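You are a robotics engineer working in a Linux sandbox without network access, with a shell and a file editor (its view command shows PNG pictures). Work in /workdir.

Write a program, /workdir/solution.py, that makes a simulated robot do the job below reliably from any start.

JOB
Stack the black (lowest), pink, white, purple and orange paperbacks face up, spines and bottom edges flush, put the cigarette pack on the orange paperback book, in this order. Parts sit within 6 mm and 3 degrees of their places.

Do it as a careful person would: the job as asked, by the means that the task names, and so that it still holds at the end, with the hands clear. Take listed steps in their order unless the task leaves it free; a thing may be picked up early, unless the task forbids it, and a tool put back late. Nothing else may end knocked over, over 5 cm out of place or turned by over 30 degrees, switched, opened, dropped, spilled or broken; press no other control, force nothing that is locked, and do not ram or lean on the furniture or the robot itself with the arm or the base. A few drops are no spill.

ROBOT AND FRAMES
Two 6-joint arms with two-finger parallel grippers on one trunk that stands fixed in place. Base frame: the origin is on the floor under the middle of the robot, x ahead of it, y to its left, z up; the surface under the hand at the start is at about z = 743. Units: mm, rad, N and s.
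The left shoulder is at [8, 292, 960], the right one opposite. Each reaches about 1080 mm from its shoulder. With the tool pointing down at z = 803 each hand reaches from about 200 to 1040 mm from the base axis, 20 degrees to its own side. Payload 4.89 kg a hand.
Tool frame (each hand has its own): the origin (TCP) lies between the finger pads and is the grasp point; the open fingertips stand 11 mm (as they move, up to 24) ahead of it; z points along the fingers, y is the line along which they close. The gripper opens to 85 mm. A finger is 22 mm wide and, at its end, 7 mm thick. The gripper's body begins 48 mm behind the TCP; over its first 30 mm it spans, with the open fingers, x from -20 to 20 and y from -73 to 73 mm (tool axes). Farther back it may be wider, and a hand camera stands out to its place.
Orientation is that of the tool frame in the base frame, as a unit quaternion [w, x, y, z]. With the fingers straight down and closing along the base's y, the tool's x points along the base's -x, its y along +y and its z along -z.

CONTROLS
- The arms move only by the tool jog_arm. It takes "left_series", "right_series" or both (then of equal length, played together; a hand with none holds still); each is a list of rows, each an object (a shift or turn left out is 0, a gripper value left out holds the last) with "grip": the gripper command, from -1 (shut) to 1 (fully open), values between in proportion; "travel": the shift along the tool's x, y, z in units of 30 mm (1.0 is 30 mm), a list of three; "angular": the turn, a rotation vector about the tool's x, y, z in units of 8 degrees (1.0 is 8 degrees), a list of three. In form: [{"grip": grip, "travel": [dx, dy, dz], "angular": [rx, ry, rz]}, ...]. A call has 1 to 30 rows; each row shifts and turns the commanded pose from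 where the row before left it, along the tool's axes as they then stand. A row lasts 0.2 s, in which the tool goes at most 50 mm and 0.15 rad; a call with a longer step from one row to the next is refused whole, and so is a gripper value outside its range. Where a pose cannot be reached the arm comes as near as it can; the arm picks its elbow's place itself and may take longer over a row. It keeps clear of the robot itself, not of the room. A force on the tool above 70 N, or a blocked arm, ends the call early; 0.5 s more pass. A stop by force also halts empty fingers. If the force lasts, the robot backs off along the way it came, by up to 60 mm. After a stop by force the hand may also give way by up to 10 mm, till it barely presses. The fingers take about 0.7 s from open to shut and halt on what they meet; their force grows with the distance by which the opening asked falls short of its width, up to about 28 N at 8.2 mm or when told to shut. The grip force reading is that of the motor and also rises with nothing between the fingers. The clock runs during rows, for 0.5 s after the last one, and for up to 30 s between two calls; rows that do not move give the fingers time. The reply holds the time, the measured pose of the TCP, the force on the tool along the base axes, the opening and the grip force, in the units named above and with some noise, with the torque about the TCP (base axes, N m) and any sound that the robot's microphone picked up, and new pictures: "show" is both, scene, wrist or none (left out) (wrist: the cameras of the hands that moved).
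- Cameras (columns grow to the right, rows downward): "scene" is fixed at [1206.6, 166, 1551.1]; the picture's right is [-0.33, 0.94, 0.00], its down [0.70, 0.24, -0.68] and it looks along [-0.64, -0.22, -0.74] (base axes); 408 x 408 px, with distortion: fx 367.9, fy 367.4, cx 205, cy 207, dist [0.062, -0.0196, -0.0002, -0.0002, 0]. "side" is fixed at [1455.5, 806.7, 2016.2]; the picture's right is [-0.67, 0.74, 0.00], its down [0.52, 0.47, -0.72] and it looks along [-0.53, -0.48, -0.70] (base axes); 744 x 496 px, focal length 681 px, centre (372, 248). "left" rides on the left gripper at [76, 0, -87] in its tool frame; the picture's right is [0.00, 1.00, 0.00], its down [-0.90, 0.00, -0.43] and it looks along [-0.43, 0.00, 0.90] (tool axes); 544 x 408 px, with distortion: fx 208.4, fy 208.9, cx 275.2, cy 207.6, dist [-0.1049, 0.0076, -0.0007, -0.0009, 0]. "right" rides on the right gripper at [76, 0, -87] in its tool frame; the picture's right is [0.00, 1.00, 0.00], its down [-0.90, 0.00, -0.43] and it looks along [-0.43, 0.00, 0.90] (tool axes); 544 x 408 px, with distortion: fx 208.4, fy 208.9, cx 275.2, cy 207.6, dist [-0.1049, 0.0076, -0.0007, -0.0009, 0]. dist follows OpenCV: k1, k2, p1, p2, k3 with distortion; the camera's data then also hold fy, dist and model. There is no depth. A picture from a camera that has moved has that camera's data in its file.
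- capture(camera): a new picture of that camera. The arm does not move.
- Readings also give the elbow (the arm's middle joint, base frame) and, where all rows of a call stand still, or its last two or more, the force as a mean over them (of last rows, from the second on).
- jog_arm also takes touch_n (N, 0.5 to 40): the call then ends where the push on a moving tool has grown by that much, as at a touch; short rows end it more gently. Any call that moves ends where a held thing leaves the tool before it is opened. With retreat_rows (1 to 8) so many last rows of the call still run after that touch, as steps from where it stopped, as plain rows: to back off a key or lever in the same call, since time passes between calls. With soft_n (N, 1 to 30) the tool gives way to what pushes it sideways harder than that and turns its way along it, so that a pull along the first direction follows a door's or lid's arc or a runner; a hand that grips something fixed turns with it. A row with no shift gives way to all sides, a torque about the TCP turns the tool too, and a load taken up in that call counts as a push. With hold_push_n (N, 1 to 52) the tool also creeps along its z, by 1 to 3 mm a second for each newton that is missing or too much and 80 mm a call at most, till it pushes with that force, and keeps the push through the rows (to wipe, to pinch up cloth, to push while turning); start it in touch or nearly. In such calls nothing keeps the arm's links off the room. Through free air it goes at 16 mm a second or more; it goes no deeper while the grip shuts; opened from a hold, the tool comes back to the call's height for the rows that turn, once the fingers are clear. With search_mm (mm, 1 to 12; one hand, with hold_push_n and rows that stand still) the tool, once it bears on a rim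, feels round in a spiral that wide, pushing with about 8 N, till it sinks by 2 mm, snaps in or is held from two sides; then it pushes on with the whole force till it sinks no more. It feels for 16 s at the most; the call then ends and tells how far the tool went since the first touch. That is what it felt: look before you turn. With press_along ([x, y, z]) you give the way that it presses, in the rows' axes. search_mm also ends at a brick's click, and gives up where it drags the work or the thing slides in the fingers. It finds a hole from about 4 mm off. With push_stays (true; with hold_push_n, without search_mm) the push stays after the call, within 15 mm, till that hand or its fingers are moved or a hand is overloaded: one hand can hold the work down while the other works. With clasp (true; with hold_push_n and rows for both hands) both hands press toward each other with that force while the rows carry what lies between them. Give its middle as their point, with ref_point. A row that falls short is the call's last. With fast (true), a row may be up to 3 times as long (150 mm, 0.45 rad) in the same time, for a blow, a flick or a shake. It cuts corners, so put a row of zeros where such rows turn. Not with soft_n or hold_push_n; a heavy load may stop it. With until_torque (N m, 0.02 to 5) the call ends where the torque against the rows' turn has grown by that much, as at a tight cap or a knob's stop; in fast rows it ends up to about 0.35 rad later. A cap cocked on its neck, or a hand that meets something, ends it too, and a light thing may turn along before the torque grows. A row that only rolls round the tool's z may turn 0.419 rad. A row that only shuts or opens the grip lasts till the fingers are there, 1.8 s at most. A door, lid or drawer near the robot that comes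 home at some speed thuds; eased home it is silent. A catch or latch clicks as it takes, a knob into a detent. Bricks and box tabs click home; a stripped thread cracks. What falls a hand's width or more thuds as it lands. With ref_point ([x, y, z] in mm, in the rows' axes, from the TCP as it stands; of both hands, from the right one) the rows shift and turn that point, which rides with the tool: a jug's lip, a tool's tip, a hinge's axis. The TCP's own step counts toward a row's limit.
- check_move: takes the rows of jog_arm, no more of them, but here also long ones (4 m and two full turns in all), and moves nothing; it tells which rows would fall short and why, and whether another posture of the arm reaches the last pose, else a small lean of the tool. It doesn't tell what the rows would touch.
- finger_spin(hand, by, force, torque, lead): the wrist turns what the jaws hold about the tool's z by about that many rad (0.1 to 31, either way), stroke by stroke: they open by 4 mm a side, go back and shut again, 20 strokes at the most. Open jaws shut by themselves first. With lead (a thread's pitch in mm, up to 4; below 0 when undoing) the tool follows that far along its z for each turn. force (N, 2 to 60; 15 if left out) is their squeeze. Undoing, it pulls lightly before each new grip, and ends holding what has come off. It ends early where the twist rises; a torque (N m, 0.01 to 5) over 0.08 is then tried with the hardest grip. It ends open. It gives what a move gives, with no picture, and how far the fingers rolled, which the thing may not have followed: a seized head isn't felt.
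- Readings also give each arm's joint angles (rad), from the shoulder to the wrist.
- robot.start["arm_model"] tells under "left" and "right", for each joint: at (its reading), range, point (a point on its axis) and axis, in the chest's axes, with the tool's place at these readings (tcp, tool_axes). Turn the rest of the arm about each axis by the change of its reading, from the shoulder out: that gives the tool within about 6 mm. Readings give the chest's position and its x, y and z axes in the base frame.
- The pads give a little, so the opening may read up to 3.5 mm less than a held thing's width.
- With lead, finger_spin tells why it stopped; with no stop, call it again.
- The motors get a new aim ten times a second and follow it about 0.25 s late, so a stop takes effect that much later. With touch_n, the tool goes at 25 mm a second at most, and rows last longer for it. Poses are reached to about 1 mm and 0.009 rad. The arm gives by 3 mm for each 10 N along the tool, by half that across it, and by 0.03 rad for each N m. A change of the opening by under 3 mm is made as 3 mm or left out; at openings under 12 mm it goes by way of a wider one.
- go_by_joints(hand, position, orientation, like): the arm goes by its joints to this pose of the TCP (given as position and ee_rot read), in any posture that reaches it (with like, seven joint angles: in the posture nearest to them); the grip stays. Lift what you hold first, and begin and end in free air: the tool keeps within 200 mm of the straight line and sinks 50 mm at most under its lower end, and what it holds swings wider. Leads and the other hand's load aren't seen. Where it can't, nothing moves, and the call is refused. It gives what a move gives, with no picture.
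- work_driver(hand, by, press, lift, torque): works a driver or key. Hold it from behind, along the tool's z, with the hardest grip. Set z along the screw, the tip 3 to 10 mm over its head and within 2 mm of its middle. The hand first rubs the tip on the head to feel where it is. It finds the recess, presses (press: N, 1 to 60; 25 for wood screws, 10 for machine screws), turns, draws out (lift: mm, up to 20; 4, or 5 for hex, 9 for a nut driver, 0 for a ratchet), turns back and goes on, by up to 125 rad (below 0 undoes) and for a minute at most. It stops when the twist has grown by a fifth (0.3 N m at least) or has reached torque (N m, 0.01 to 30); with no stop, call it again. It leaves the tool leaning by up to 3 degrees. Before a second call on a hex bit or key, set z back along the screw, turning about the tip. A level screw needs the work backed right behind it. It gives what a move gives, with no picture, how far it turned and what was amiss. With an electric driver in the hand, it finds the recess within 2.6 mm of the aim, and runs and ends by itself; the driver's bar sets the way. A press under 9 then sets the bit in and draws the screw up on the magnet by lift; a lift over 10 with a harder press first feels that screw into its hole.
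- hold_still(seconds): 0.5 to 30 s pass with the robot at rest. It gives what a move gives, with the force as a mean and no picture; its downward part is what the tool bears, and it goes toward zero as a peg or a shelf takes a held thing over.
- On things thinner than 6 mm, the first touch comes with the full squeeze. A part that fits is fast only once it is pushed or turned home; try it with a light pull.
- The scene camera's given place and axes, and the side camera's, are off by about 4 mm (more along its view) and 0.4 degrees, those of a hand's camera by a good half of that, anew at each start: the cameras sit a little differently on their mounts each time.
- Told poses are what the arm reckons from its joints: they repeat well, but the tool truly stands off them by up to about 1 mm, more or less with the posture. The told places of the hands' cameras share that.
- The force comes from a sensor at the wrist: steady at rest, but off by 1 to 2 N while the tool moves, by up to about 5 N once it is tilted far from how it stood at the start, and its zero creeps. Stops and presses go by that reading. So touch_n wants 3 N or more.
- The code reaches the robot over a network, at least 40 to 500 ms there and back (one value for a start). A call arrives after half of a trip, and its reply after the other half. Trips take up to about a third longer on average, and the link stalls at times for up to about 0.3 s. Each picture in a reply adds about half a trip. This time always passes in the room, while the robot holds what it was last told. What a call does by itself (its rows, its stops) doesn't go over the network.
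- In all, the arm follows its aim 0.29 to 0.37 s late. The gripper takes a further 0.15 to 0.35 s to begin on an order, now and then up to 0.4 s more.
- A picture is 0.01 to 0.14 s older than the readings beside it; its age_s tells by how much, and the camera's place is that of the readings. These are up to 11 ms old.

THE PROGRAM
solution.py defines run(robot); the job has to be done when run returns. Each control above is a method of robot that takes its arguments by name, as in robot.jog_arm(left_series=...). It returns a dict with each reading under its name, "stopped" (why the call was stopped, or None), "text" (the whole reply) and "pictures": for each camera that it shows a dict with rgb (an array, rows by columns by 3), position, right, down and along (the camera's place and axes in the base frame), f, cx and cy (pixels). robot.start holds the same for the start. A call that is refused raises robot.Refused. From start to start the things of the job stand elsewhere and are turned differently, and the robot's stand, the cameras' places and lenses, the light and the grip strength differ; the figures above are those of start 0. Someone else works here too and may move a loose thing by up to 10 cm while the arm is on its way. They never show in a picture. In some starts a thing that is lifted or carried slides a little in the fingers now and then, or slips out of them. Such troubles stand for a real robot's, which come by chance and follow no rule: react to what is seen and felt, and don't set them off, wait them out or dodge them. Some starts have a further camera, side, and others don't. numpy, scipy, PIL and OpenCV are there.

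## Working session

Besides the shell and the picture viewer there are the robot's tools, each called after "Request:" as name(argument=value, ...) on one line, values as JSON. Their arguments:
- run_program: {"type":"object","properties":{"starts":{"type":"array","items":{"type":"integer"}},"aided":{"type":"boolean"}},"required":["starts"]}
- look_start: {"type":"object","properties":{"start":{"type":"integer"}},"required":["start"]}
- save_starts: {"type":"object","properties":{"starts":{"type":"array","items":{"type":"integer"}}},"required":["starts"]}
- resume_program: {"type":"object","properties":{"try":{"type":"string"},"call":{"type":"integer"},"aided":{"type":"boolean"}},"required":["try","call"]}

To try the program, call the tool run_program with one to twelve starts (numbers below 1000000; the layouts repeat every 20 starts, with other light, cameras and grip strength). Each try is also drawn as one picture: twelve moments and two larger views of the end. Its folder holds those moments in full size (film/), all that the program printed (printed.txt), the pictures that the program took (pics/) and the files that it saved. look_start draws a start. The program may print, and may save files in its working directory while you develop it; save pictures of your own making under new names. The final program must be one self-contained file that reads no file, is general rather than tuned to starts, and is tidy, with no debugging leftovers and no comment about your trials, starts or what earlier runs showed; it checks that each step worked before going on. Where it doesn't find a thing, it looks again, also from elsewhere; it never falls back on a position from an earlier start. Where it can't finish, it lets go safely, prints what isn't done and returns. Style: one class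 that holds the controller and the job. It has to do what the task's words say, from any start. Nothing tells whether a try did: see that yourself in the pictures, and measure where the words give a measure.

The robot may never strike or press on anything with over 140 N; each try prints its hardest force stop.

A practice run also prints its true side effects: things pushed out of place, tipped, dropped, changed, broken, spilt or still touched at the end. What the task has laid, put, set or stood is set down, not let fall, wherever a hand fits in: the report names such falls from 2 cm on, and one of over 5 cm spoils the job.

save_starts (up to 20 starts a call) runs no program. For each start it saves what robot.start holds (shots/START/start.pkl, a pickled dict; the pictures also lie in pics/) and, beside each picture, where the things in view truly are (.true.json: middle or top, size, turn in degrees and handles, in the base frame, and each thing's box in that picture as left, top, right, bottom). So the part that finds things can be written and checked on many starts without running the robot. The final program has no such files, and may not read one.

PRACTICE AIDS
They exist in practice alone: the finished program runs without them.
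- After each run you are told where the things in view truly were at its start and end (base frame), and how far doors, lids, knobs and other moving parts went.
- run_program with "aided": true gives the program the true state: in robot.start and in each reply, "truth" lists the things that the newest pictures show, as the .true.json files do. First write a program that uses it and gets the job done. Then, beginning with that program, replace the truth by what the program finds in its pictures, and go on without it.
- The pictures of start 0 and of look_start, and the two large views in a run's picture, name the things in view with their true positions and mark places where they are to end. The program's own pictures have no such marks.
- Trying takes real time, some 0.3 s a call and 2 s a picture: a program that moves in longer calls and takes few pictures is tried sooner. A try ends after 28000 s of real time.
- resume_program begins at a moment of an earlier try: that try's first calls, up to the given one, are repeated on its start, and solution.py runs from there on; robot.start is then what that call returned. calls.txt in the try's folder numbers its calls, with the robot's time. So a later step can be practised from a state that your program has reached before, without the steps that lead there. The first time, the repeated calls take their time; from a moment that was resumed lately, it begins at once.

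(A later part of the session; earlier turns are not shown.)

View /workdir/dev/m.png

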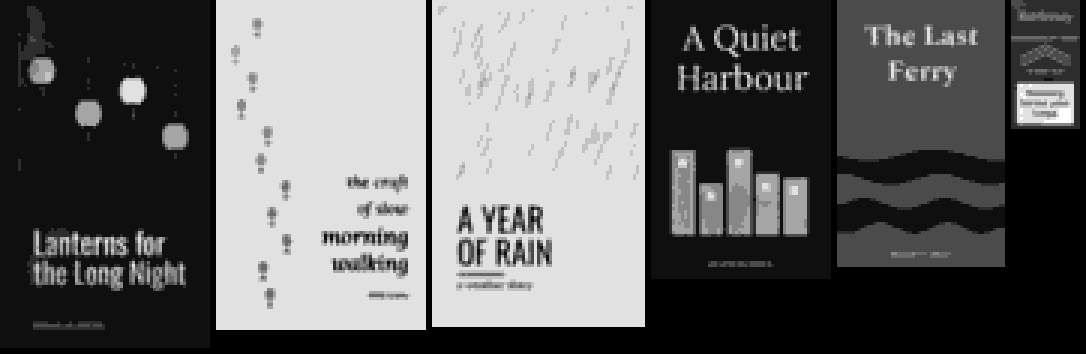

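```bash
cd /workdir && ls -la . dev runs && cat dev/base.py && cat dev/geo.py && cat dev/pack_tpl.py && cat dev/adj.json
```

```text
.:
total 36
drwxr-xr-x  7 agent agent 4096 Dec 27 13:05 .
drwxr-xr-x 22 root  root  4096 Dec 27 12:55 ..
drwxr-xr-x  2 agent agent 4096 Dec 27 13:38 dev
drwxr-xr-x  2 agent agent 4096 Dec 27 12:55 pics
drwxr-xr-x 15 agent agent 4096 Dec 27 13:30 runs
drwxr-xr-x 22 agent agent 4096 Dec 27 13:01 shots
-rw-r--r--  1 agent agent 6321 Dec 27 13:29 solution.py
drwxr-xr-x  3 agent agent 4096 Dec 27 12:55 start0

dev:
total 60976
drwxr-xr-x 2 agent agent     4096 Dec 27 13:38 .
drwxr-xr-x 7 agent agent     4096 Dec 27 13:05 ..
-rw-r--r-- 1 agent agent      170 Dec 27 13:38 adj.json
-rw-r--r-- 1 agent agent     2939 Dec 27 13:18 base.py
-rw-r--r-- 1 agent agent     1588 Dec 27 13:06 e1.py
-rw-r--r-- 1 agent agent     2360 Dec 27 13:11 e2.py
-rw-r--r-- 1 agent agent     3026 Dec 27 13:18 e3.py
-rw-r--r-- 1 agent agent     3045 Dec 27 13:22 e4.py
-rw-r--r-- 1 agent agent     1330 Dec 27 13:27 e5.py
-rw-r--r-- 1 agent agent     3382 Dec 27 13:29 e6.py
-rw-r--r-- 1 agent agent      822 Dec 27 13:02 geo.py
-rw-r--r-- 1 agent agent      887 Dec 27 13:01 lay.py
-rw-r--r-- 1 agent agent    23790 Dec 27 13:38 m.png
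-rw-r--r-- 1 agent agent  9000450 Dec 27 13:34 master.pkl
-rw-r--r-- 1 agent agent     1611 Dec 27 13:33 mktpl.py
-rw-r--r-- 1 agent agent     2990 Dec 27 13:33 mktpl2.py
-rw-r--r-- 1 agent agent      568 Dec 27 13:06 mont.py
-rw-r--r-- 1 agent agent  3305223 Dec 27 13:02 o.png
-rw-r--r-- 1 agent agent     2813 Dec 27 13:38 pack_tpl.py
-rw-r--r-- 1 agent agent     4813 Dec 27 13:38 prints.txt
-rw-r--r-- 1 agent agent 34663010 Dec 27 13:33 rect.pkl
-rw-r--r-- 1 agent agent  3183876 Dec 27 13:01 side_0.png
-rw-r--r-- 1 agent agent  3044843 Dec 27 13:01 side_12.png
-rw-r--r-- 1 agent agent  3095160 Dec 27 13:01 side_16.png
-rw-r--r-- 1 agent agent  2833631 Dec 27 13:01 side_4.png
-rw-r--r-- 1 agent agent  3202181 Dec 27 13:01 side_8.png

runs:
total 60
drwxr-xr-x 15 agent agent 4096 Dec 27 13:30 .
drwxr-xr-x  7 agent agent 4096 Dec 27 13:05 ..
drwxr-xr-x  4 agent agent 4096 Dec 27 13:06 002_start4
drwxr-xr-x  4 agent agent 4096 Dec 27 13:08 003_start4
drwxr-xr-x  4 agent agent 4096 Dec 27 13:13 004_start4
drwxr-xr-x  4 agent agent 4096 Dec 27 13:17 005_start19
drwxr-xr-x  4 agent agent 4096 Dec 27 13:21 006_start19
drwxr-xr-x  4 agent agent 4096 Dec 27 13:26 007_start4
drwxr-xr-x  4 agent agent 4096 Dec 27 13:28 008_start4
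drwxr-xr-x  4 agent agent 4096 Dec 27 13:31 009_start0
drwxr-xr-x  4 agent agent 4096 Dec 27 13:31 009_start117
drwxr-xr-x  4 agent agent 4096 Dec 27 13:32 009_start21
drwxr-xr-x  4 agent agent 4096 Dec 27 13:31 009_start43
drwxr-xr-x  4 agent agent 4096 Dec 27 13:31 009_start65
drwxr-xr-x  4 agent agent 4096 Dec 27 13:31 009_start88
import numpy as np, cv2, time, pickle
from scipy.spatial.transform import Rotation as Rot
np.set_printoptions(precision=1,suppress=True,linewidth=200)
def quat2R(q): return Rot.from_quat([q[1],q[2],q[3],q[0]]).as_matrix()
def down(a):
    "tool pointing down, tool x along base angle a (deg)"
    a=np.radians(a); x=np.array([np.cos(a),np.sin(a),0]); z=np.array([0,0,-1.])
    return np.stack([x,np.cross(z,x),z],1)
class B:
    def __init__(s,robot):
        s.r=robot; s.last=robot.start; s.truth={}; s.upd(robot.start)
        s.cmd={h:s.pose(h) for h in ('left','right')}
    def upd(s,rep):
        if 'left_position' in rep: s.last=rep
        t=rep.get('truth')
        if t:
            if isinstance(t,dict): t=t.get('things',t)
            for x in t: s.truth[x['name']]=x
        return rep
    def pose(s,h): return np.array(s.last[h+'_position'],float),quat2R(s.last[h+'_ee_rot'])
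    def rows(s,h,p,R,n,grip=None,frm=None):
        p0,R0=frm or s.cmd[h]
        rv=Rot.from_matrix(R0.T@R).as_rotvec()
        out=[];Rc=R0
        for i in range(n):
            row={'travel':list(Rc.T@(p-p0)/n/30),'angular':list(np.degrees(rv)/n/8)}
            if grip is not None: row['grip']=grip
            out.append(row); Rc=Rc@Rot.from_rotvec(rv/n).as_matrix()
        return out
    def move(s,step=40,grip=None,n=None,tag='',turn=0.14,pad=0,**kw):
        T={h:kw.pop(h) for h in ('left','right') if h in kw}
        for h in T:
            p,R=T[h]; T[h]=(np.array(p,float),s.cmd[h][1] if R is None else R)
        if n is None:
            n=1
            for h,(p,R) in T.items():
                n=max(n,int(np.ceil(np.linalg.norm(p-s.cmd[h][0])/step)),int(np.ceil(Rot.from_matrix(s.cmd[h][1].T@R).magnitude()/turn)))
        a={h+'_series':s.rows(h,*T[h],n,grip)+[{}]*pad for h in T}
        rep=s.upd(s.r.jog_arm(**a,**kw))
        for h in T: s.cmd[h]=T[h] if not rep['stopped'] else s.pose(h)
        s.say(tag,T)
        return rep
    def say(s,tag,hs=('left','right')):
        r=s.last
        print(tag,'t=%.1f'%r['clock'],'STOP:'+str(r['stopped']) if r['stopped'] else '',' | '.join('%s p%s F%s w%.1f'%(h[0],np.array(r[h+'_position']),np.array(r[h+'_force']),r[h+'_gripper_width']) for h in hs))
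    def T(s,n):
        t=s.truth[n]; return t['centre'],t['yaw'],t['tilt']
    def extra(s):
        keys=set(s.last)
        print('   TEXT:',[l for l in s.last['text'].split('\n') if l.split(':')[0] not in keys])
def U(a): return np.array([np.cos(np.radians(a)),np.sin(np.radians(a)),0])
def lean(a,t):
    "tool x outward along a, top leaning outward by t deg"
    return down(a)@Rot.from_rotvec([0,-np.radians(t),0]).as_matrix()
def hand(c,a,d,z,t):
    "inner tip edge at distance d from c, lowest tip edge at z"
    R=lean(a,t); e=np.array([*c[:2],0])+U(a)*d+[0,0,z+22*np.sin(np.radians(t))]
    return e-R@np.array([-11,0,11.]),R
def pair(c,a,d,z,t=0): return dict(left=hand(c,a,d,z,t),right=hand(c,a+180,d,z,t))
import numpy as np, cv2, pickle
def project(p, P):
    P=np.asarray(P,float)
    d=P-np.asarray(p['position'])
    x=d@np.asarray(p['right']); y=d@np.asarray(p['down']); z=d@np.asarray(p['along'])
    a=x/z; b=y/z
    k=p.get('dist')
    r2=a*a+b*b
    ok=z>1
    if k is not None:
        k1,k2,p1,p2,k3=k
        rad=1+k1*r2+k2*r2*r2+k3*r2**3
        a,b=a*rad+2*p1*a*b+p2*(r2+2*a*a), b*rad+p1*(r2+2*b*b)+2*p2*a*b
        ok&=r2<6
    return np.stack([p['f']*a+p['cx'], p.get('fy',p['f'])*b+p['cy']],-1),ok
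def ortho(p,z,x0=200,x1=1150,y0=-650,y1=750,res=2.0):
    xs=np.arange(x0,x1,res); ys=np.arange(y0,y1,res)
    X,Y=np.meshgrid(xs,ys,indexing='ij')
    uv,ok=project(p,np.stack([X,Y,np.full_like(X,z)],-1))
    uv[~ok]=-10
    return cv2.remap(p['rgb'],uv[...,0].astype('f'),uv[...,1].astype('f'),cv2.INTER_CUBIC)
"""Turns the averaged covers into the compact ink maps of the program."""
import pickle,numpy as np,cv2,zlib,base64,json,os
from scipy.ndimage import median_filter
M=pickle.load(open('/workdir/dev/master.pkl','rb'))
N={'black':('black paperback book',140,232,140,232),'pink':('pale pink paperback book',140,219,140,219),'white':('white paperback book',142,218,142,218),'purple':('purple paperback book',120,186,120,186),'orange':('orange paperback book',111,178,111,178),'pack':('cigarette pack',46,90,46,86)}
# offsets of the thing's frame in the master: dx, dy (mm), turn (deg), scale x, scale y
ADJ=json.load(open('/workdir/dev/adj.json')) if os.path.exists('/workdir/dev/adj.json') else {}
out={}; ims=[]
for k,(n,W0,L0,W,L) in N.items():
    m=M[n].astype('f'); g=m.mean(2); dx,dy,da,sx,sy=ADJ.get(k,[0,0,0,1,1])
    nx,ny=(W+1)//2,(L+1)//2
    u=((np.arange(nx*4)+.5)/(nx*4)-.5)*W*sx; v=(.5-(np.arange(ny*4)+.5)/(ny*4))*L*sy
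    U,V=np.meshgrid(u,v); a=np.radians(da); X=dx+U*np.cos(a)-V*np.sin(a); Y=dy+U*np.sin(a)+V*np.cos(a)
    g=cv2.remap(g,((X+W0/2+12)/.5-.5).astype('f'),((L0/2+12-Y)/.5-.5).astype('f'),cv2.INTER_LINEAR)
    e=7 if k!='pack' else 3
    g=cv2.copyMakeBorder(g[e:-e,e:-e],e,e,e,e,cv2.BORDER_REPLICATE)
    s=cv2.resize(g,(nx,ny),interpolation=cv2.INTER_AREA)
    if k=='pack': ink=s-np.percentile(s,25)
    else:
        dark=k in('pink','white')
        if k in('orange','purple'):
            bg=np.full_like(s,np.median(s))
            for _ in range(3):
                w=(abs(s-bg)<9).astype('f')+1e-4; bg=cv2.GaussianBlur(s*w,(0,0),5)/cv2.GaussianBlur(w,(0,0),5)
        else:
            bg=median_filter(s,15,mode='nearest')
            for _ in range(4):
                w=(((bg-s) if dark else (s-bg))<4).astype('f')+1e-5; bg=cv2.GaussianBlur(s*w,(0,0),2.5)/cv2.GaussianBlur(w,(0,0),2.5)
        ink=(s-bg)/bg if dark else s-bg
        if dark: ink=np.minimum(ink,0)
        if k=='black': ink=np.maximum(ink,0); ink[:,:6]=0
        if k=='purple': ink=np.maximum(ink,0)
        if k!='orange': ink[:2]=ink[-2:]=0; ink[:,:2]=ink[:,-2:]=0
        if k=='pink': ink[:,:5]=0
    lo,hi=ink.min(),ink.max(); st=(hi-lo)/7.4
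    q=np.round(ink/st); q[abs(ink)<st*(0.6 if k!='white' else .5)]=0; q=(q-q.min()).astype('u1')
    out[k]=base64.b64encode(zlib.compress(q.tobytes(),9)).decode(); print(k,q.shape,q.max(),len(out[k]))
    c=np.zeros((118,nx+2),'u1'); c[:ny,:nx]=q*30+15; ims.append(c)
cv2.imwrite('/workdir/dev/m.png',cv2.resize(np.hstack(ims),None,fx=3,fy=3,interpolation=cv2.INTER_NEAREST))
s='# The print on each top face: grey levels on a 2 mm grid, one byte a cell, deflated.\nPRINTS = {\n'
for k,v in out.items():
    s+=f'    "{k}": (\n'+''.join(f'        "{v[i:i+108]}"\n' for i in range(0,len(v),108))+'    ),\n'
open('/workdir/dev/prints.txt','w').write(s+'}\n')
{"black":[-0.3,-0.3,0,0.99,0.992],"pink":[0.35,0.4,0,1,1],"white":[0.1,0.4,0,1.004,1.004],"purple":[0.4,1.5,0,1,1],"orange":[0.8,0.2,0,1,0.995],"pack":[-0.1,0.05,0,1,1]}
```

```bash
cd /workdir && cat dev/e6.py; cat dev/lay.py; nproc; free -g; python3 -c "import cv2, scipy, numpy; print(cv2.__version__, scipy.__version__, numpy.__version__)"
```

```text
SZ={'black':(140,232,20),'pale pink':(140,219,8.6),'white':(142,218,12),'purple':(120,186,20),'orange':(111,178,16)}
def run(robot):
    b=B(robot); D=[]
    say=b.say; b.say=lambda tag,hs=0: b.last['stopped'] and tag!='touch' and print(tag,b.last['stopped'])
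    def keep(tag,rep):
        for c,p in rep['pictures'].items():
            D.append(dict(tag=tag,cam=c,pic=p,truth=rep.get('truth'),read={k:v for k,v in b.last.items() if k.startswith(('left','right'))}))
    keep('start',robot.start)
    keep('s2',b.move(left=([560,250,1050],down(180)),right=([560,-270,1050],down(180)),show='both'))
    keep('s3',b.move(left=([700,130,1000],down(90)),right=([700,-190,1000],down(270)),show='wrist'))
    keep('s4',b.move(left=([640,270,1020],down(20)),right=([640,-290,1020],down(-20)),show='wrist'))
    b.move(left=([500,300,1000],down(100)),right=([500,-350,1000],down(260)))
    park={'left':([500,300,1000],down(120)),'right':([500,-350,1000],down(240))}
    def close(n):
        c,yaw,_=b.T(n); h='left' if c[1]>-20 else 'right'; o='right' if h=='left' else 'left'
        for a in ((170,80) if h=='left' else (190,280)):
            c,yaw,_=b.T(n); p=np.array([c[0],c[1],880 if 'pack' in n else 910])-U(a)*60
            keep(n,b.move(**{h:(p,down(a))},show='wrist'))
        b.move(**{h:park[h]})
    for n in ('black','white','purple','orange'): close(n+' paperback book')
    close('cigarette pack')
    K='black paperback book'
    c,yaw,_=b.T(K)
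    b.move(right=([c[0],c[1],900],down(yaw+90)),show='wrist'); c,yaw,_=b.T(K)
    b.move(right=([c[0],c[1],795],down(yaw+90)))
    b.move(right=([c[0],c[1],775],None),step=3)
    p=b.cmd['right'][0]; R=b.cmd['right'][1]
    b.move(right=(p,None),n=4,hold_push_n=20)
    b.move(right=(p+[150,10,0],None),step=10,hold_push_n=20,show='wrist'); print('drag',b.last['right_force'],np.array(b.T(K)[0])-c)
    b.cmd['right']=(b.pose('right')[0]-[0,0,6],R)
    b.move(right=([*b.cmd['right'][0][:2],900],None)); print(b.pose('right')[0]-b.cmd['right'][0],np.degrees(Rot.from_matrix(b.pose('right')[1]@R.T).as_rotvec()))
    b.cmd['right']=(b.pose('right')[0],R)
    close('pale pink paperback book'); close(K)
    pickle.dump(D,open('data.pkl','wb'))
    n='purple paperback book'; W,L,T=SZ['purple']; t=2.5
    c,yaw,_=b.T(n)
    if abs(np.sin(np.radians(yaw)))<0.8 or np.hypot(c[0]-60,c[1]+350)>880: return
    g=0 if yaw>0 else 180; half=W/2; a=yaw+g
    b.move(**pair(c,a,half+10,900,t),show='wrist'); c,yaw,_=b.T(n); a=yaw+g; d=half-8
    b.move(**pair(c,a,half+7,744,t),step=25)
    b.move(**pair(c,a,d,744,t),step=2,pad=2)
    def go(c0,a0,z0,c1,a1,z1,N):
        rows={'left_series':[],'right_series':[]}
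        for k in range(1,N+1):
            s=k/N; P=pair(c0+(c1-c0)*s,a0+(a1-a0)*s,d,z0+(z1-z0)*s,t)
            for h in P: rows[h+'_series']+=b.rows(h,*P[h],1); b.cmd[h]=P[h]
        b.upd(robot.jog_arm(**rows,show='wrist'))
        print(b.last['stopped'] or '',np.round(np.array(b.last['left_force'])@U(a1)),(b.pose('left')[0]+b.pose('right')[0])/2,'dz %.1f'%(b.pose('left')[0][2]-b.pose('right')[0][2]),b.T(n),b.truth['front half of the '+n]['now'])
    c=np.array([*c[:2],0.]); c1=np.array([700,0,0.])
    go(c,a,744,c,a,790,6); go(c,a,790,c1,150,790,20); go(c1,150,790,c1,40,790,28); go(c1,40,790,c,a,790,18); go(c,a,790,c,a,744,8)
    b.move(**pair(c,a,half+7,744,t),step=3); b.move(**pair(c,a,half+7,900,t))
import json,glob,pickle,sys
import numpy as np
def truth(i):
    T={}
    for f in glob.glob(f'/workdir/shots/{i}/pics/*.true.json'):
        for t in json.load(open(f))['things']:
            T[t['name']]=t
    return T
if __name__=='__main__':
  for i in range(20):
    s=pickle.load(open(f'shots/{i}/start.pkl','rb'))
    T=truth(i)
    print('---',i,list(s['pictures']),'chest',s['chest position'],'L',s['left_position'],'R',s['right_position'], s['arm_model']['left']['point'][0], s['pictures']['scene']['position'], s['pictures']['scene']['rgb'].shape,s['pictures']['left']['rgb'].shape, s['pictures']['left']['f'])
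    for n,t in T.items():
        if n.startswith('cover') or n.startswith('front half'): continue
        c=T.get('cover of the '+n)
        print('  ',n.ljust(28),t.get('centre'),t.get('size'),t.get('yaw'),t.get('tilt'),t.get('foot_top_z'), c and c['centre'][2])
2
               total        used        free      shared  buff/cache   available
Mem:               3           0           3           0           0           3
Swap:              0           0           0
4.12.0 1.16.1 2.3.5
```

```bash
cd /workdir && python3 dev/lay.py | grep -v -E "table|rack|yellow|blue|green" | cut -c1-200 | head -150
```

```text
--- 0 ['scene', 'right', 'left', 'side'] chest [-0.0, -0.0, 959.9] L [555.5, 73.8, 1088.2] R [508.8, -380.2, 990.4] [60.0, 420.0, 0.0] [1206.6  166.  1551.1] (408, 408, 3) (408, 544, 3) 208.4
   black paperback book         [627.0, -433.0, 755.0] [140.0, 232.0, 10.0] 99.0 3 [743.0, 768.0] 771.0
   pale pink paperback book     [563.0, -343.0, 745.0] [140.0, 219.0, 4.0] 149.0 0 [743.0, 747.0] 751.0
   white paperback book         [448.0, -193.0, 746.0] [142.0, 218.0, 6.0] 167.0 0 [743.0, 749.0] 754.0
   purple paperback book        [605.0, 34.0, 748.0] [120.0, 186.0, 10.0] 92.0 0 [743.0, 753.0] 762.0
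   orange paperback book        [629.0, 217.0, 747.0] [111.0, 178.0, 8.0] 67.0 0 [743.0, 751.0] 758.0
   cigarette pack               [871.0, -117.0, 753.0] [46.0, 76.0, 21.0] -128.0 0 [743.0, 764.0] None
--- 1 ['scene', 'right', 'left', 'side'] chest [-0.1, -0.1, 959.9] L [595.8, 271.9, 1067.2] R [590.4, -353.3, 1025.9] [60.0, 420.0, 0.0] [1046.1  627.4 1352.6] (408, 408, 3) (408, 544, 3) 208.4
   black paperback book         [578.0, -283.0, 755.0] [140.0, 232.0, 10.0] 104.0 3 [743.0, 768.0] 771.0
   pale pink paperback book     [506.0, -199.0, 745.0] [140.0, 219.0, 4.0] 154.0 0 [743.0, 747.0] 751.0
   white paperback book         [411.0, -42.0, 746.0] [142.0, 218.0, 6.0] 161.0 0 [743.0, 749.0] None
   purple paperback book        [522.0, 209.0, 748.0] [120.0, 186.0, 10.0] -84.0 0 [743.0, 753.0] 762.0
   orange paperback book        [525.0, 391.0, 747.0] [111.0, 178.0, 8.0] -87.0 0 [743.0, 751.0] 758.0
   cigarette pack               [764.0, -20.0, 753.0] [46.0, 76.0, 21.0] 65.0 0 [743.0, 764.0] None
--- 2 ['scene', 'right', 'left', 'side'] chest [0.1, 0.1, 959.9] L [531.9, 177.2, 1003.9] R [675.0, -269.1, 1022.8] [60.0, 420.0, 0.0] [1375.7  839.8 1572.7] (408, 408, 3) (408, 544, 3) 208.4
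   black paperback book         [729.0, -242.0, 755.0] [140.0, 232.0, 10.0] 108.0 3 [743.0, 768.0] 771.0
   pale pink paperback book     [652.0, -163.0, 745.0] [140.0, 219.0, 4.0] 158.0 0 [743.0, 747.0] 751.0
   white paperback book         [463.0, -63.0, 746.0] [142.0, 218.0, 6.0] 165.0 0 [743.0, 749.0] 754.0
   purple paperback book        [651.0, 176.0, 748.0] [120.0, 186.0, 10.0] 78.0 0 [743.0, 753.0] 762.0
   orange paperback book        [580.0, 413.0, 747.0] [111.0, 178.0, 8.0] -144.0 0 [743.0, 751.0] 758.0
   cigarette pack               [870.0, 63.0, 753.0] [46.0, 76.0, 21.0] 149.0 0 [743.0, 764.0] None
--- 3 ['scene', 'right', 'left', 'side'] chest [0.1, -0.1, 960.0] L [606.8, 232.7, 1061.2] R [547.5, -234.1, 1058.7] [60.0, 420.0, 0.0] [1201.   271.6 1532.8] (408, 408, 3) (408, 544, 3) 208.4
   black paperback book         [618.0, -244.0, 755.0] [140.0, 232.0, 10.0] 91.0 3 [743.0, 768.0] 771.0
   pale pink paperback book     [568.0, -145.0, 745.0] [140.0, 219.0, 4.0] 141.0 0 [743.0, 747.0] 751.0
   white paperback book         [429.0, -7.0, 746.0] [142.0, 218.0, 6.0] 150.0 0 [743.0, 749.0] 754.0
   purple paperback book        [565.0, 211.0, 748.0] [120.0, 186.0, 10.0] 91.0 0 [743.0, 753.0] 762.0
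   orange paperback book        [581.0, 397.0, 747.0] [111.0, 178.0, 8.0] 126.0 0 [743.0, 751.0] 758.0
   cigarette pack               [853.0, 59.0, 753.0] [46.0, 76.0, 21.0] 143.0 0 [743.0, 764.0] None
--- 4 ['scene', 'right', 'left', 'side'] chest [0.0, -0.1, 959.9] L [551.7, 97.0, 1083.9] R [660.0, -381.8, 1051.2] [60.0, 420.0, 0.0] [1226.4 -215.  1538.5] (408, 408, 3) (408, 544, 3) 208.4
   black paperback book         [595.0, -384.0, 755.0] [140.0, 232.0, 10.0] 88.0 3 [743.0, 768.0] 771.0
   pale pink paperback book     [550.0, -283.0, 745.0] [140.0, 219.0, 4.0] 138.0 0 [743.0, 747.0] 751.0
   white paperback book         [410.0, -159.0, 746.0] [142.0, 218.0, 6.0] 157.0 0 [743.0, 749.0] 754.0
   purple paperback book        [618.0, 16.0, 748.0] [120.0, 186.0, 10.0] -5.0 0 [743.0, 753.0] 762.0
   orange paperback book        [603.0, 295.0, 747.0] [111.0, 178.0, 8.0] 72.0 0 [743.0, 751.0] 758.0
   cigarette pack               [851.0, 2.0, 753.0] [46.0, 76.0, 21.0] -158.0 0 [743.0, 764.0] None
--- 5 ['scene', 'right', 'left', 'side'] chest [-0.0, 0.1, 960.0] L [606.6, 206.3, 1071.2] R [566.5, -243.2, 1049.4] [60.0, 420.0, 0.0] [1651.1  190.8 1615.7] (408, 408, 3) (408, 544, 3) 208.4
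   black paperback book         [691.0, -293.0, 755.0] [140.0, 232.0, 10.0] 93.0 3 [743.0, 768.0] 771.0
   pale pink paperback book     [638.0, -196.0, 745.0] [140.0, 219.0, 4.0] 143.0 0 [743.0, 747.0] 751.0
   white paperback book         [477.0, -45.0, 746.0] [142.0, 218.0, 6.0] 152.0 0 [743.0, 749.0] 754.0
   purple paperback book        [620.0, 208.0, 748.0] [120.0, 186.0, 10.0] 75.0 0 [743.0, 753.0] 762.0
   orange paperback book        [659.0, 392.0, 747.0] [111.0, 178.0, 8.0] 83.0 0 [743.0, 751.0] 758.0
   cigarette pack               [833.0, 13.0, 753.0] [46.0, 76.0, 21.0] 49.0 0 [743.0, 764.0] None
--- 6 ['scene', 'right', 'left', 'side'] chest [-0.1, -0.1, 960.1] L [503.2, 246.8, 1069.5] R [532.9, -174.2, 1027.5] [60.0, 420.0, 0.0] [ 991.8 -580.6 1441.5] (408, 408, 3) (408, 544, 3) 208.4
   black paperback book         [753.0, -227.0, 755.0] [140.0, 232.0, 10.0] 92.0 3 [743.0, 768.0] 771.0
   pale pink paperback book     [701.0, -129.0, 745.0] [140.0, 219.0, 4.0] 142.0 0 [743.0, 747.0] 751.0
   white paperback book         [604.0, 11.0, 746.0] [142.0, 218.0, 6.0] 153.0 0 [743.0, 749.0] 754.0
   purple paperback book        [702.0, 221.0, 748.0] [120.0, 186.0, 10.0] 91.0 0 [743.0, 753.0] 762.0
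   orange paperback book        [810.0, 433.0, 747.0] [111.0, 178.0, 8.0] -6.0 0 [743.0, 751.0] None
   cigarette pack               [971.0, 129.0, 753.0] [46.0, 76.0, 21.0] 32.0 0 [743.0, 764.0] None
--- 7 ['scene', 'right', 'left', 'side'] chest [-0.2, 0.1, 959.9] L [631.9, 206.3, 1075.7] R [536.4, -162.0, 1085.7] [60.0, 420.0, 0.0] [1165.2  171.  1656.2] (408, 408, 3) (408, 544, 3) 208.4
   black paperback book         [657.0, -237.0, 755.0] [140.0, 232.0, 10.0] 82.0 3 [743.0, 768.0] 771.0
   pale pink paperback book     [621.0, -132.0, 745.0] [140.0, 219.0, 4.0] 132.0 0 [743.0, 747.0] 751.0
   white paperback book         [460.0, -9.0, 746.0] [142.0, 218.0, 6.0] 157.0 0 [743.0, 749.0] 754.0
   purple paperback book        [622.0, 204.0, 748.0] [120.0, 186.0, 10.0] 95.0 0 [743.0, 753.0] 762.0
   orange paperback book        [673.0, 416.0, 747.0] [111.0, 178.0, 8.0] -145.0 0 [743.0, 751.0] 758.0
   cigarette pack               [837.0, 38.0, 753.0] [46.0, 76.0, 21.0] -36.0 0 [743.0, 764.0] None
--- 8 ['scene', 'right', 'left', 'side'] chest [-0.2, 0.1, 960.1] L [543.7, 137.1, 1056.0] R [515.0, -221.4, 1091.2] [60.0, 420.0, 0.0] [1326.9  158.6 1418.8] (408, 408, 3) (408, 544, 3) 208.4
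   black paperback book         [667.0, -286.0, 755.0] [140.0, 232.0, 10.0] 117.0 3 [743.0, 768.0] 771.0
   pale pink paperback book     [578.0, -219.0, 745.0] [140.0, 219.0, 4.0] 167.0 0 [743.0, 747.0] 751.0
   white paperback book         [410.0, -109.0, 746.0] [142.0, 218.0, 6.0] 157.0 0 [743.0, 749.0] 754.0
   purple paperback book        [556.0, 121.0, 748.0] [120.0, 186.0, 10.0] 87.0 0 [743.0, 753.0] 762.0
   orange paperback book        [568.0, 343.0, 747.0] [111.0, 178.0, 8.0] 179.0 0 [743.0, 751.0] 758.0
   cigarette pack               [856.0, 43.0, 753.0] [46.0, 76.0, 21.0] -144.0 0 [743.0, 764.0] None
--- 9 ['scene', 'right', 'left', 'side'] chest [-0.1, 0.1, 960.0] L [539.6, 151.3, 1091.0] R [550.7, -332.0, 1053.9] [60.0, 420.0, 0.0] [ 876.1  480.2 1662.3] (408, 408, 3) (408, 544, 3) 208.4
   black paperback book         [783.0, -365.0, 755.0] [140.0, 232.0, 10.0] 105.0 3 [743.0, 768.0] 771.0
   pale pink paperback book     [709.0, -282.0, 745.0] [140.0, 219.0, 4.0] 155.0 0 [743.0, 747.0] 751.0
   white paperback book         [512.0, -149.0, 746.0] [142.0, 218.0, 6.0] 149.0 0 [743.0, 749.0] 754.0
   purple paperback book        [643.0, 76.0, 748.0] [120.0, 186.0, 10.0] 102.0 0 [743.0, 753.0] 762.0
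   orange paperback book        [655.0, 319.0, 747.0] [111.0, 178.0, 8.0] 168.0 0 [743.0, 751.0] 758.0
   cigarette pack               [873.0, 54.0, 753.0] [46.0, 76.0, 21.0] 169.0 0 [743.0, 764.0] None
--- 10 ['scene', 'right', 'left', 'side'] chest [0.0, 0.1, 960.0] L [609.6, 190.0, 1093.7] R [624.5, -417.8, 1000.0] [60.0, 420.0, 0.0] [1270.8  295.6 1444.2] (408, 408, 3) (408, 544, 3) 208.4
   black paperback book         [606.0, -343.0, 755.0] [140.0, 232.0, 10.0] 88.0 3 [743.0, 768.0] 771.0
   pale pink paperback book     [560.0, -243.0, 745.0] [140.0, 219.0, 4.0] 138.0 0 [743.0, 747.0] 751.0
   white paperback book         [415.0, -110.0, 746.0] [142.0, 218.0, 6.0] 154.0 0 [743.0, 749.0] 754.0
   purple paperback book        [621.0, 77.0, 748.0] [120.0, 186.0, 10.0] -7.0 0 [743.0, 753.0] 762.0
   orange paperback book        [515.0, 362.0, 747.0] [111.0, 178.0, 8.0] -90.0 0 [743.0, 751.0] 758.0
   cigarette pack               [793.0, -18.0, 753.0] [46.0, 76.0, 21.0] -104.0 0 [743.0, 764.0] None
--- 11 ['scene', 'right', 'left', 'side'] chest [0.1, 0.0, 960.1] L [549.6, 110.0, 1054.4] R [513.8, -393.8, 990.0] [60.0, 420.0, 0.0] [1159.6  568.2 1393.2] (408, 408, 3) (408, 544, 3) 208.4
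   black paperback book         [664.0, -367.0, 755.0] [140.0, 232.0, 10.0] 100.0 3 [743.0, 768.0] 771.0
   pale pink paperback book     [598.0, -278.0, 745.0] [140.0, 219.0, 4.0] 150.0 0 [743.0, 747.0] 751.0
   white paperback book         [410.0, -158.0, 746.0] [142.0, 218.0, 6.0] 157.0 0 [743.0, 749.0] 754.0
   purple paperback book        [637.0, 31.0, 748.0] [120.0, 186.0, 10.0] -143.0 0 [743.0, 753.0] 762.0
   orange paperback book        [521.0, 313.0, 747.0] [111.0, 178.0, 8.0] 29.0 0 [743.0, 751.0] 758.0
   cigarette pack               [871.0, -84.0, 753.0] [46.0, 76.0, 21.0] -38.0 0 [743.0, 764.0] None
--- 12 ['scene', 'right', 'left', 'side'] chest [0.1, -0.1, 959.9] L [661.0, 142.9, 1013.1] R [552.5, -326.1, 1000.6] [60.0, 420.0, 0.0] [1114.2 -389.3 1597.4] (408, 408, 3) (408, 544, 3) 208.4
   black paperback book         [657.0, -356.0, 755.0] [140.0, 232.0, 10.0] 114.0 3 [743.0, 768.0] 771.0
   pale pink paperback book     [572.0, -286.0, 745.0] [140.0, 219.0, 4.0] 164.0 0 [743.0, 747.0] 751.0
   white paperback book         [412.0, -158.0, 746.0] [142.0, 218.0, 6.0] 165.0 0 [743.0, 749.0] 754.0
   purple paperback book        [580.0, 75.0, 748.0] [120.0, 186.0, 10.0] 78.0 0 [743.0, 753.0] 762.0
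   orange paperback book        [529.0, 315.0, 747.0] [111.0, 178.0, 8.0] -17.0 0 [743.0, 751.0] 758.0
   cigarette pack               [842.0, -80.0, 753.0] [46.0, 76.0, 21.0] 50.0 0 [743.0, 764.0] None
--- 13 ['scene', 'right', 'left', 'side'] chest [-0.1, -0.0, 960.0] L [654.8, 160.3, 1042.3] R [601.4, -353.5, 1005.0] [60.0, 420.0, 0.0] [1322.8 -108.7 1578.9] (408, 408, 3) (408, 544, 3) 208.4
   black paperback book         [824.0, -322.0, 755.0] [140.0, 232.0, 10.0] 102.0 3 [743.0, 768.0] 771.0
   pale pink paperback book     [756.0, -234.0, 745.0] [140.0, 219.0, 4.0] 152.0 0 [743.0, 747.0] 751.0
   white paperback book         [563.0, -90.0, 746.0] [142.0, 218.0, 6.0] 149.0 0 [743.0, 749.0] 754.0
   purple paperback book        [774.0, 79.0, 748.0] [120.0, 186.0, 10.0] 177.0 0 [743.0, 753.0] 762.0
   orange paperback book        [754.0, 348.0, 747.0] [111.0, 178.0, 8.0] -102.0 0 [743.0, 751.0] 758.0
   cigarette pack               [956.0, 61.0, 753.0] [46.0, 76.0, 21.0] 115.0 0 [743.0, 764.0] None
--- 14 ['scene', 'right', 'left', 'side'] chest [0.0, 0.0, 960.0] L [550.2, 106.1, 1043.9] R [531.2, -299.7, 1077.1] [60.0, 420.0, 0.0] [1163.2 -586.3 1460. ] (408, 408, 3) (408, 544, 3) 208.4
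   black paperback book         [680.0, -389.0, 755.0] [140.0, 232.0, 10.0] 101.0 3 [743.0, 768.0] 771.0
   pale pink paperback book     [613.0, -300.0, 745.0] [140.0, 219.0, 4.0] 151.0 0 [743.0, 747.0] 751.0
   white paperback book         [488.0, -159.0, 746.0] [142.0, 218.0, 6.0] 161.0 0 [743.0, 749.0] 754.0
   purple paperback book        [712.0, 52.0, 748.0] [120.0, 186.0, 10.0] 5.0 0 [743.0, 753.0] 762.0
   orange paperback book        [648.0, 293.0, 747.0] [111.0, 178.0, 8.0] 88.0 0 [743.0, 751.0] 758.0
   cigarette pack               [878.0, 6.0, 753.0] [46.0, 76.0, 21.0] 82.0 0 [743.0, 764.0] None
--- 15 ['scene', 'right', 'left', 'side'] chest [-0.0, -0.2, 960.3] L [530.9, 179.9, 1011.7] R [710.5, -296.6, 985.7] [60.0, 420.0, 0.0] [1295.3 -185.3 1505.9] (408, 408, 3) (408, 544, 3) 208.4
   black paperback book         [776.0, -267.0, 755.0] [140.0, 232.0, 10.0] 102.0 3 [743.0, 768.0] 771.0
   pale pink paperback book     [707.0, -180.0, 745.0] [140.0, 219.0, 4.0] 152.0 0 [743.0, 747.0] 751.0
   white paperback book         [521.0, -47.0, 746.0] [142.0, 218.0, 6.0] 155.0 0 [743.0, 749.0] 754.0
   purple paperback book        [749.0, 174.0, 748.0] [120.0, 186.0, 10.0] -88.0 0 [743.0, 753.0] 762.0
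   orange paperback book        [675.0, 365.0, 747.0] [111.0, 178.0, 8.0] 172.0 0 [743.0, 751.0] 758.0
   cigarette pack               [917.0, 32.0, 753.0] [46.0, 76.0, 21.0] 40.0 0 [743.0, 764.0] None
--- 16 ['scene', 'right', 'left', 'side'] chest [-0.1, -0.2, 960.1] L [609.4, 96.5, 992.2] R [563.0, -331.5, 1073.0] [60.0, 420.0, 0.0] [1250.1   29.5 1524.5] (408, 408, 3) (408, 544, 3) 208.4
   black paperback book         [590.0, -367.0, 755.0] [140.0, 232.0, 10.0] 90.0 3 [743.0, 768.0] 771.0
   pale pink paperback book     [540.0, -268.0, 745.0] [140.0, 219.0, 4.0] 140.0 0 [743.0, 747.0] 751.0
   white paperback book         [388.0, -136.0, 746.0] [142.0, 218.0, 6.0] 139.0 0 [743.0, 749.0] 754.0
   purple paperback book        [491.0, 113.0, 748.0] [120.0, 186.0, 10.0] 73.0 0 [743.0, 753.0] 762.0
   orange paperback book        [491.0, 308.0, 747.0] [111.0, 178.0, 8.0] -85.0 0 [743.0, 751.0] 758.0
   cigarette pack               [795.0, -115.0, 753.0] [46.0, 76.0, 21.0] 66.0 0 [743.0, 764.0] None
   cigarette pack lid           [756.0, -99.0, 756.0] None None None None None
--- 17 ['scene', 'right', 'left', 'side'] chest [-0.1, -0.1, 960.2] L [531.0, 179.4, 1028.5] R [642.4, -332.2, 1045.3] [60.0, 420.0, 0.0] [1321.6 -114.7 1351.7] (408, 408, 3) (408, 544, 3) 208.4
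   black paperback book         [593.0, -315.0, 755.0] [140.0, 232.0, 10.0] 96.0 3 [743.0, 768.0] 771.0
   pale pink paperback book     [534.0, -221.0, 745.0] [140.0, 219.0, 4.0] 146.0 0 [743.0, 747.0] 751.0
   white paperback book         [414.0, -98.0, 746.0] [142.0, 218.0, 6.0] 159.0 0 [743.0, 749.0] 754.0
   purple paperback book        [562.0, 129.0, 748.0] [120.0, 186.0, 10.0] 95.0 0 [743.0, 753.0] 762.0
   orange paperback book        [634.0, 310.0, 747.0] [111.0, 178.0, 8.0] -92.0 0 [743.0, 751.0] 758.0
   cigarette pack               [786.0, 80.0, 753.0] [46.0, 76.0, 21.0] 36.0 0 [743.0, 764.0] None
   cigarette pack lid           [761.0, 114.0, 756.0] None None None None None
--- 18 ['scene', 'right', 'left', 'side'] chest [-0.2, -0.0, 959.9] L [598.4, 262.2, 1012.4] R [661.6, -325.9, 1063.3] [60.0, 420.0, 0.0] [1285.8  306.4 1937.6] (408, 408, 3) (408, 544, 3) 208.4
   black paperback book         [668.0, -282.0, 755.0] [140.0, 232.0, 10.0] 103.0 3 [743.0, 768.0] 771.0
   pale pink paperback book     [598.0, -195.0, 745.0] [140.0, 219.0, 4.0] 153.0 0 [743.0, 747.0] 751.0
   white paperback book         [410.0, -59.0, 746.0] [142.0, 218.0, 6.0] 157.0 0 [743.0, 749.0] None
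   purple paperback book        [588.0, 160.0, 748.0] [120.0, 186.0, 10.0] 81.0 0 [743.0, 753.0] 762.0
   orange paperback book        [644.0, 394.0, 747.0] [111.0, 178.0, 8.0] -67.0 0 [743.0, 751.0] 758.0
   cigarette pack               [766.0, 188.0, 753.0] [46.0, 76.0, 21.0] -91.0 0 [743.0, 764.0] None
   cigarette pack lid           [808.0, 187.0, 756.0] None None None None None
--- 19 ['scene', 'right', 'left', 'side'] chest [-0.2, -0.1, 960.2] L [648.0, 238.8, 1047.1] R [662.2, -324.1, 1084.3] [60.0, 420.0, 0.0] [1261.1  213.2 1477.7] (408, 408, 3) (408, 544, 3) 208.4
   black paperback book         [583.0, -240.0, 755.0] [140.0, 232.0, 10.0] 97.0 3 [743.0, 768.0] 771.0
   pale pink paperback book     [523.0, -147.0, 745.0] [140.0, 219.0, 4.0] 147.0 0 [743.0, 747.0] 751.0
   white paperback book         [391.0, 2.0, 746.0] [142.0, 218.0, 6.0] 163.0 0 [743.0, 749.0] None
   purple paperback book        [520.0, 234.0, 748.0] [120.0, 186.0, 10.0] 102.0 0 [743.0, 753.0] 762.0
   orange paperback book        [594.0, 443.0, 747.0] [111.0, 178.0, 8.0] 71.0 0 [743.0, 751.0] 758.0
   cigarette pack               [733.0, 100.0, 753.0] [46.0, 76.0, 21.0] -39.0 0 [743.0, 764.0] None
   cigarette pack lid           [760.0, 132.0, 756.0] None None None None None
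```

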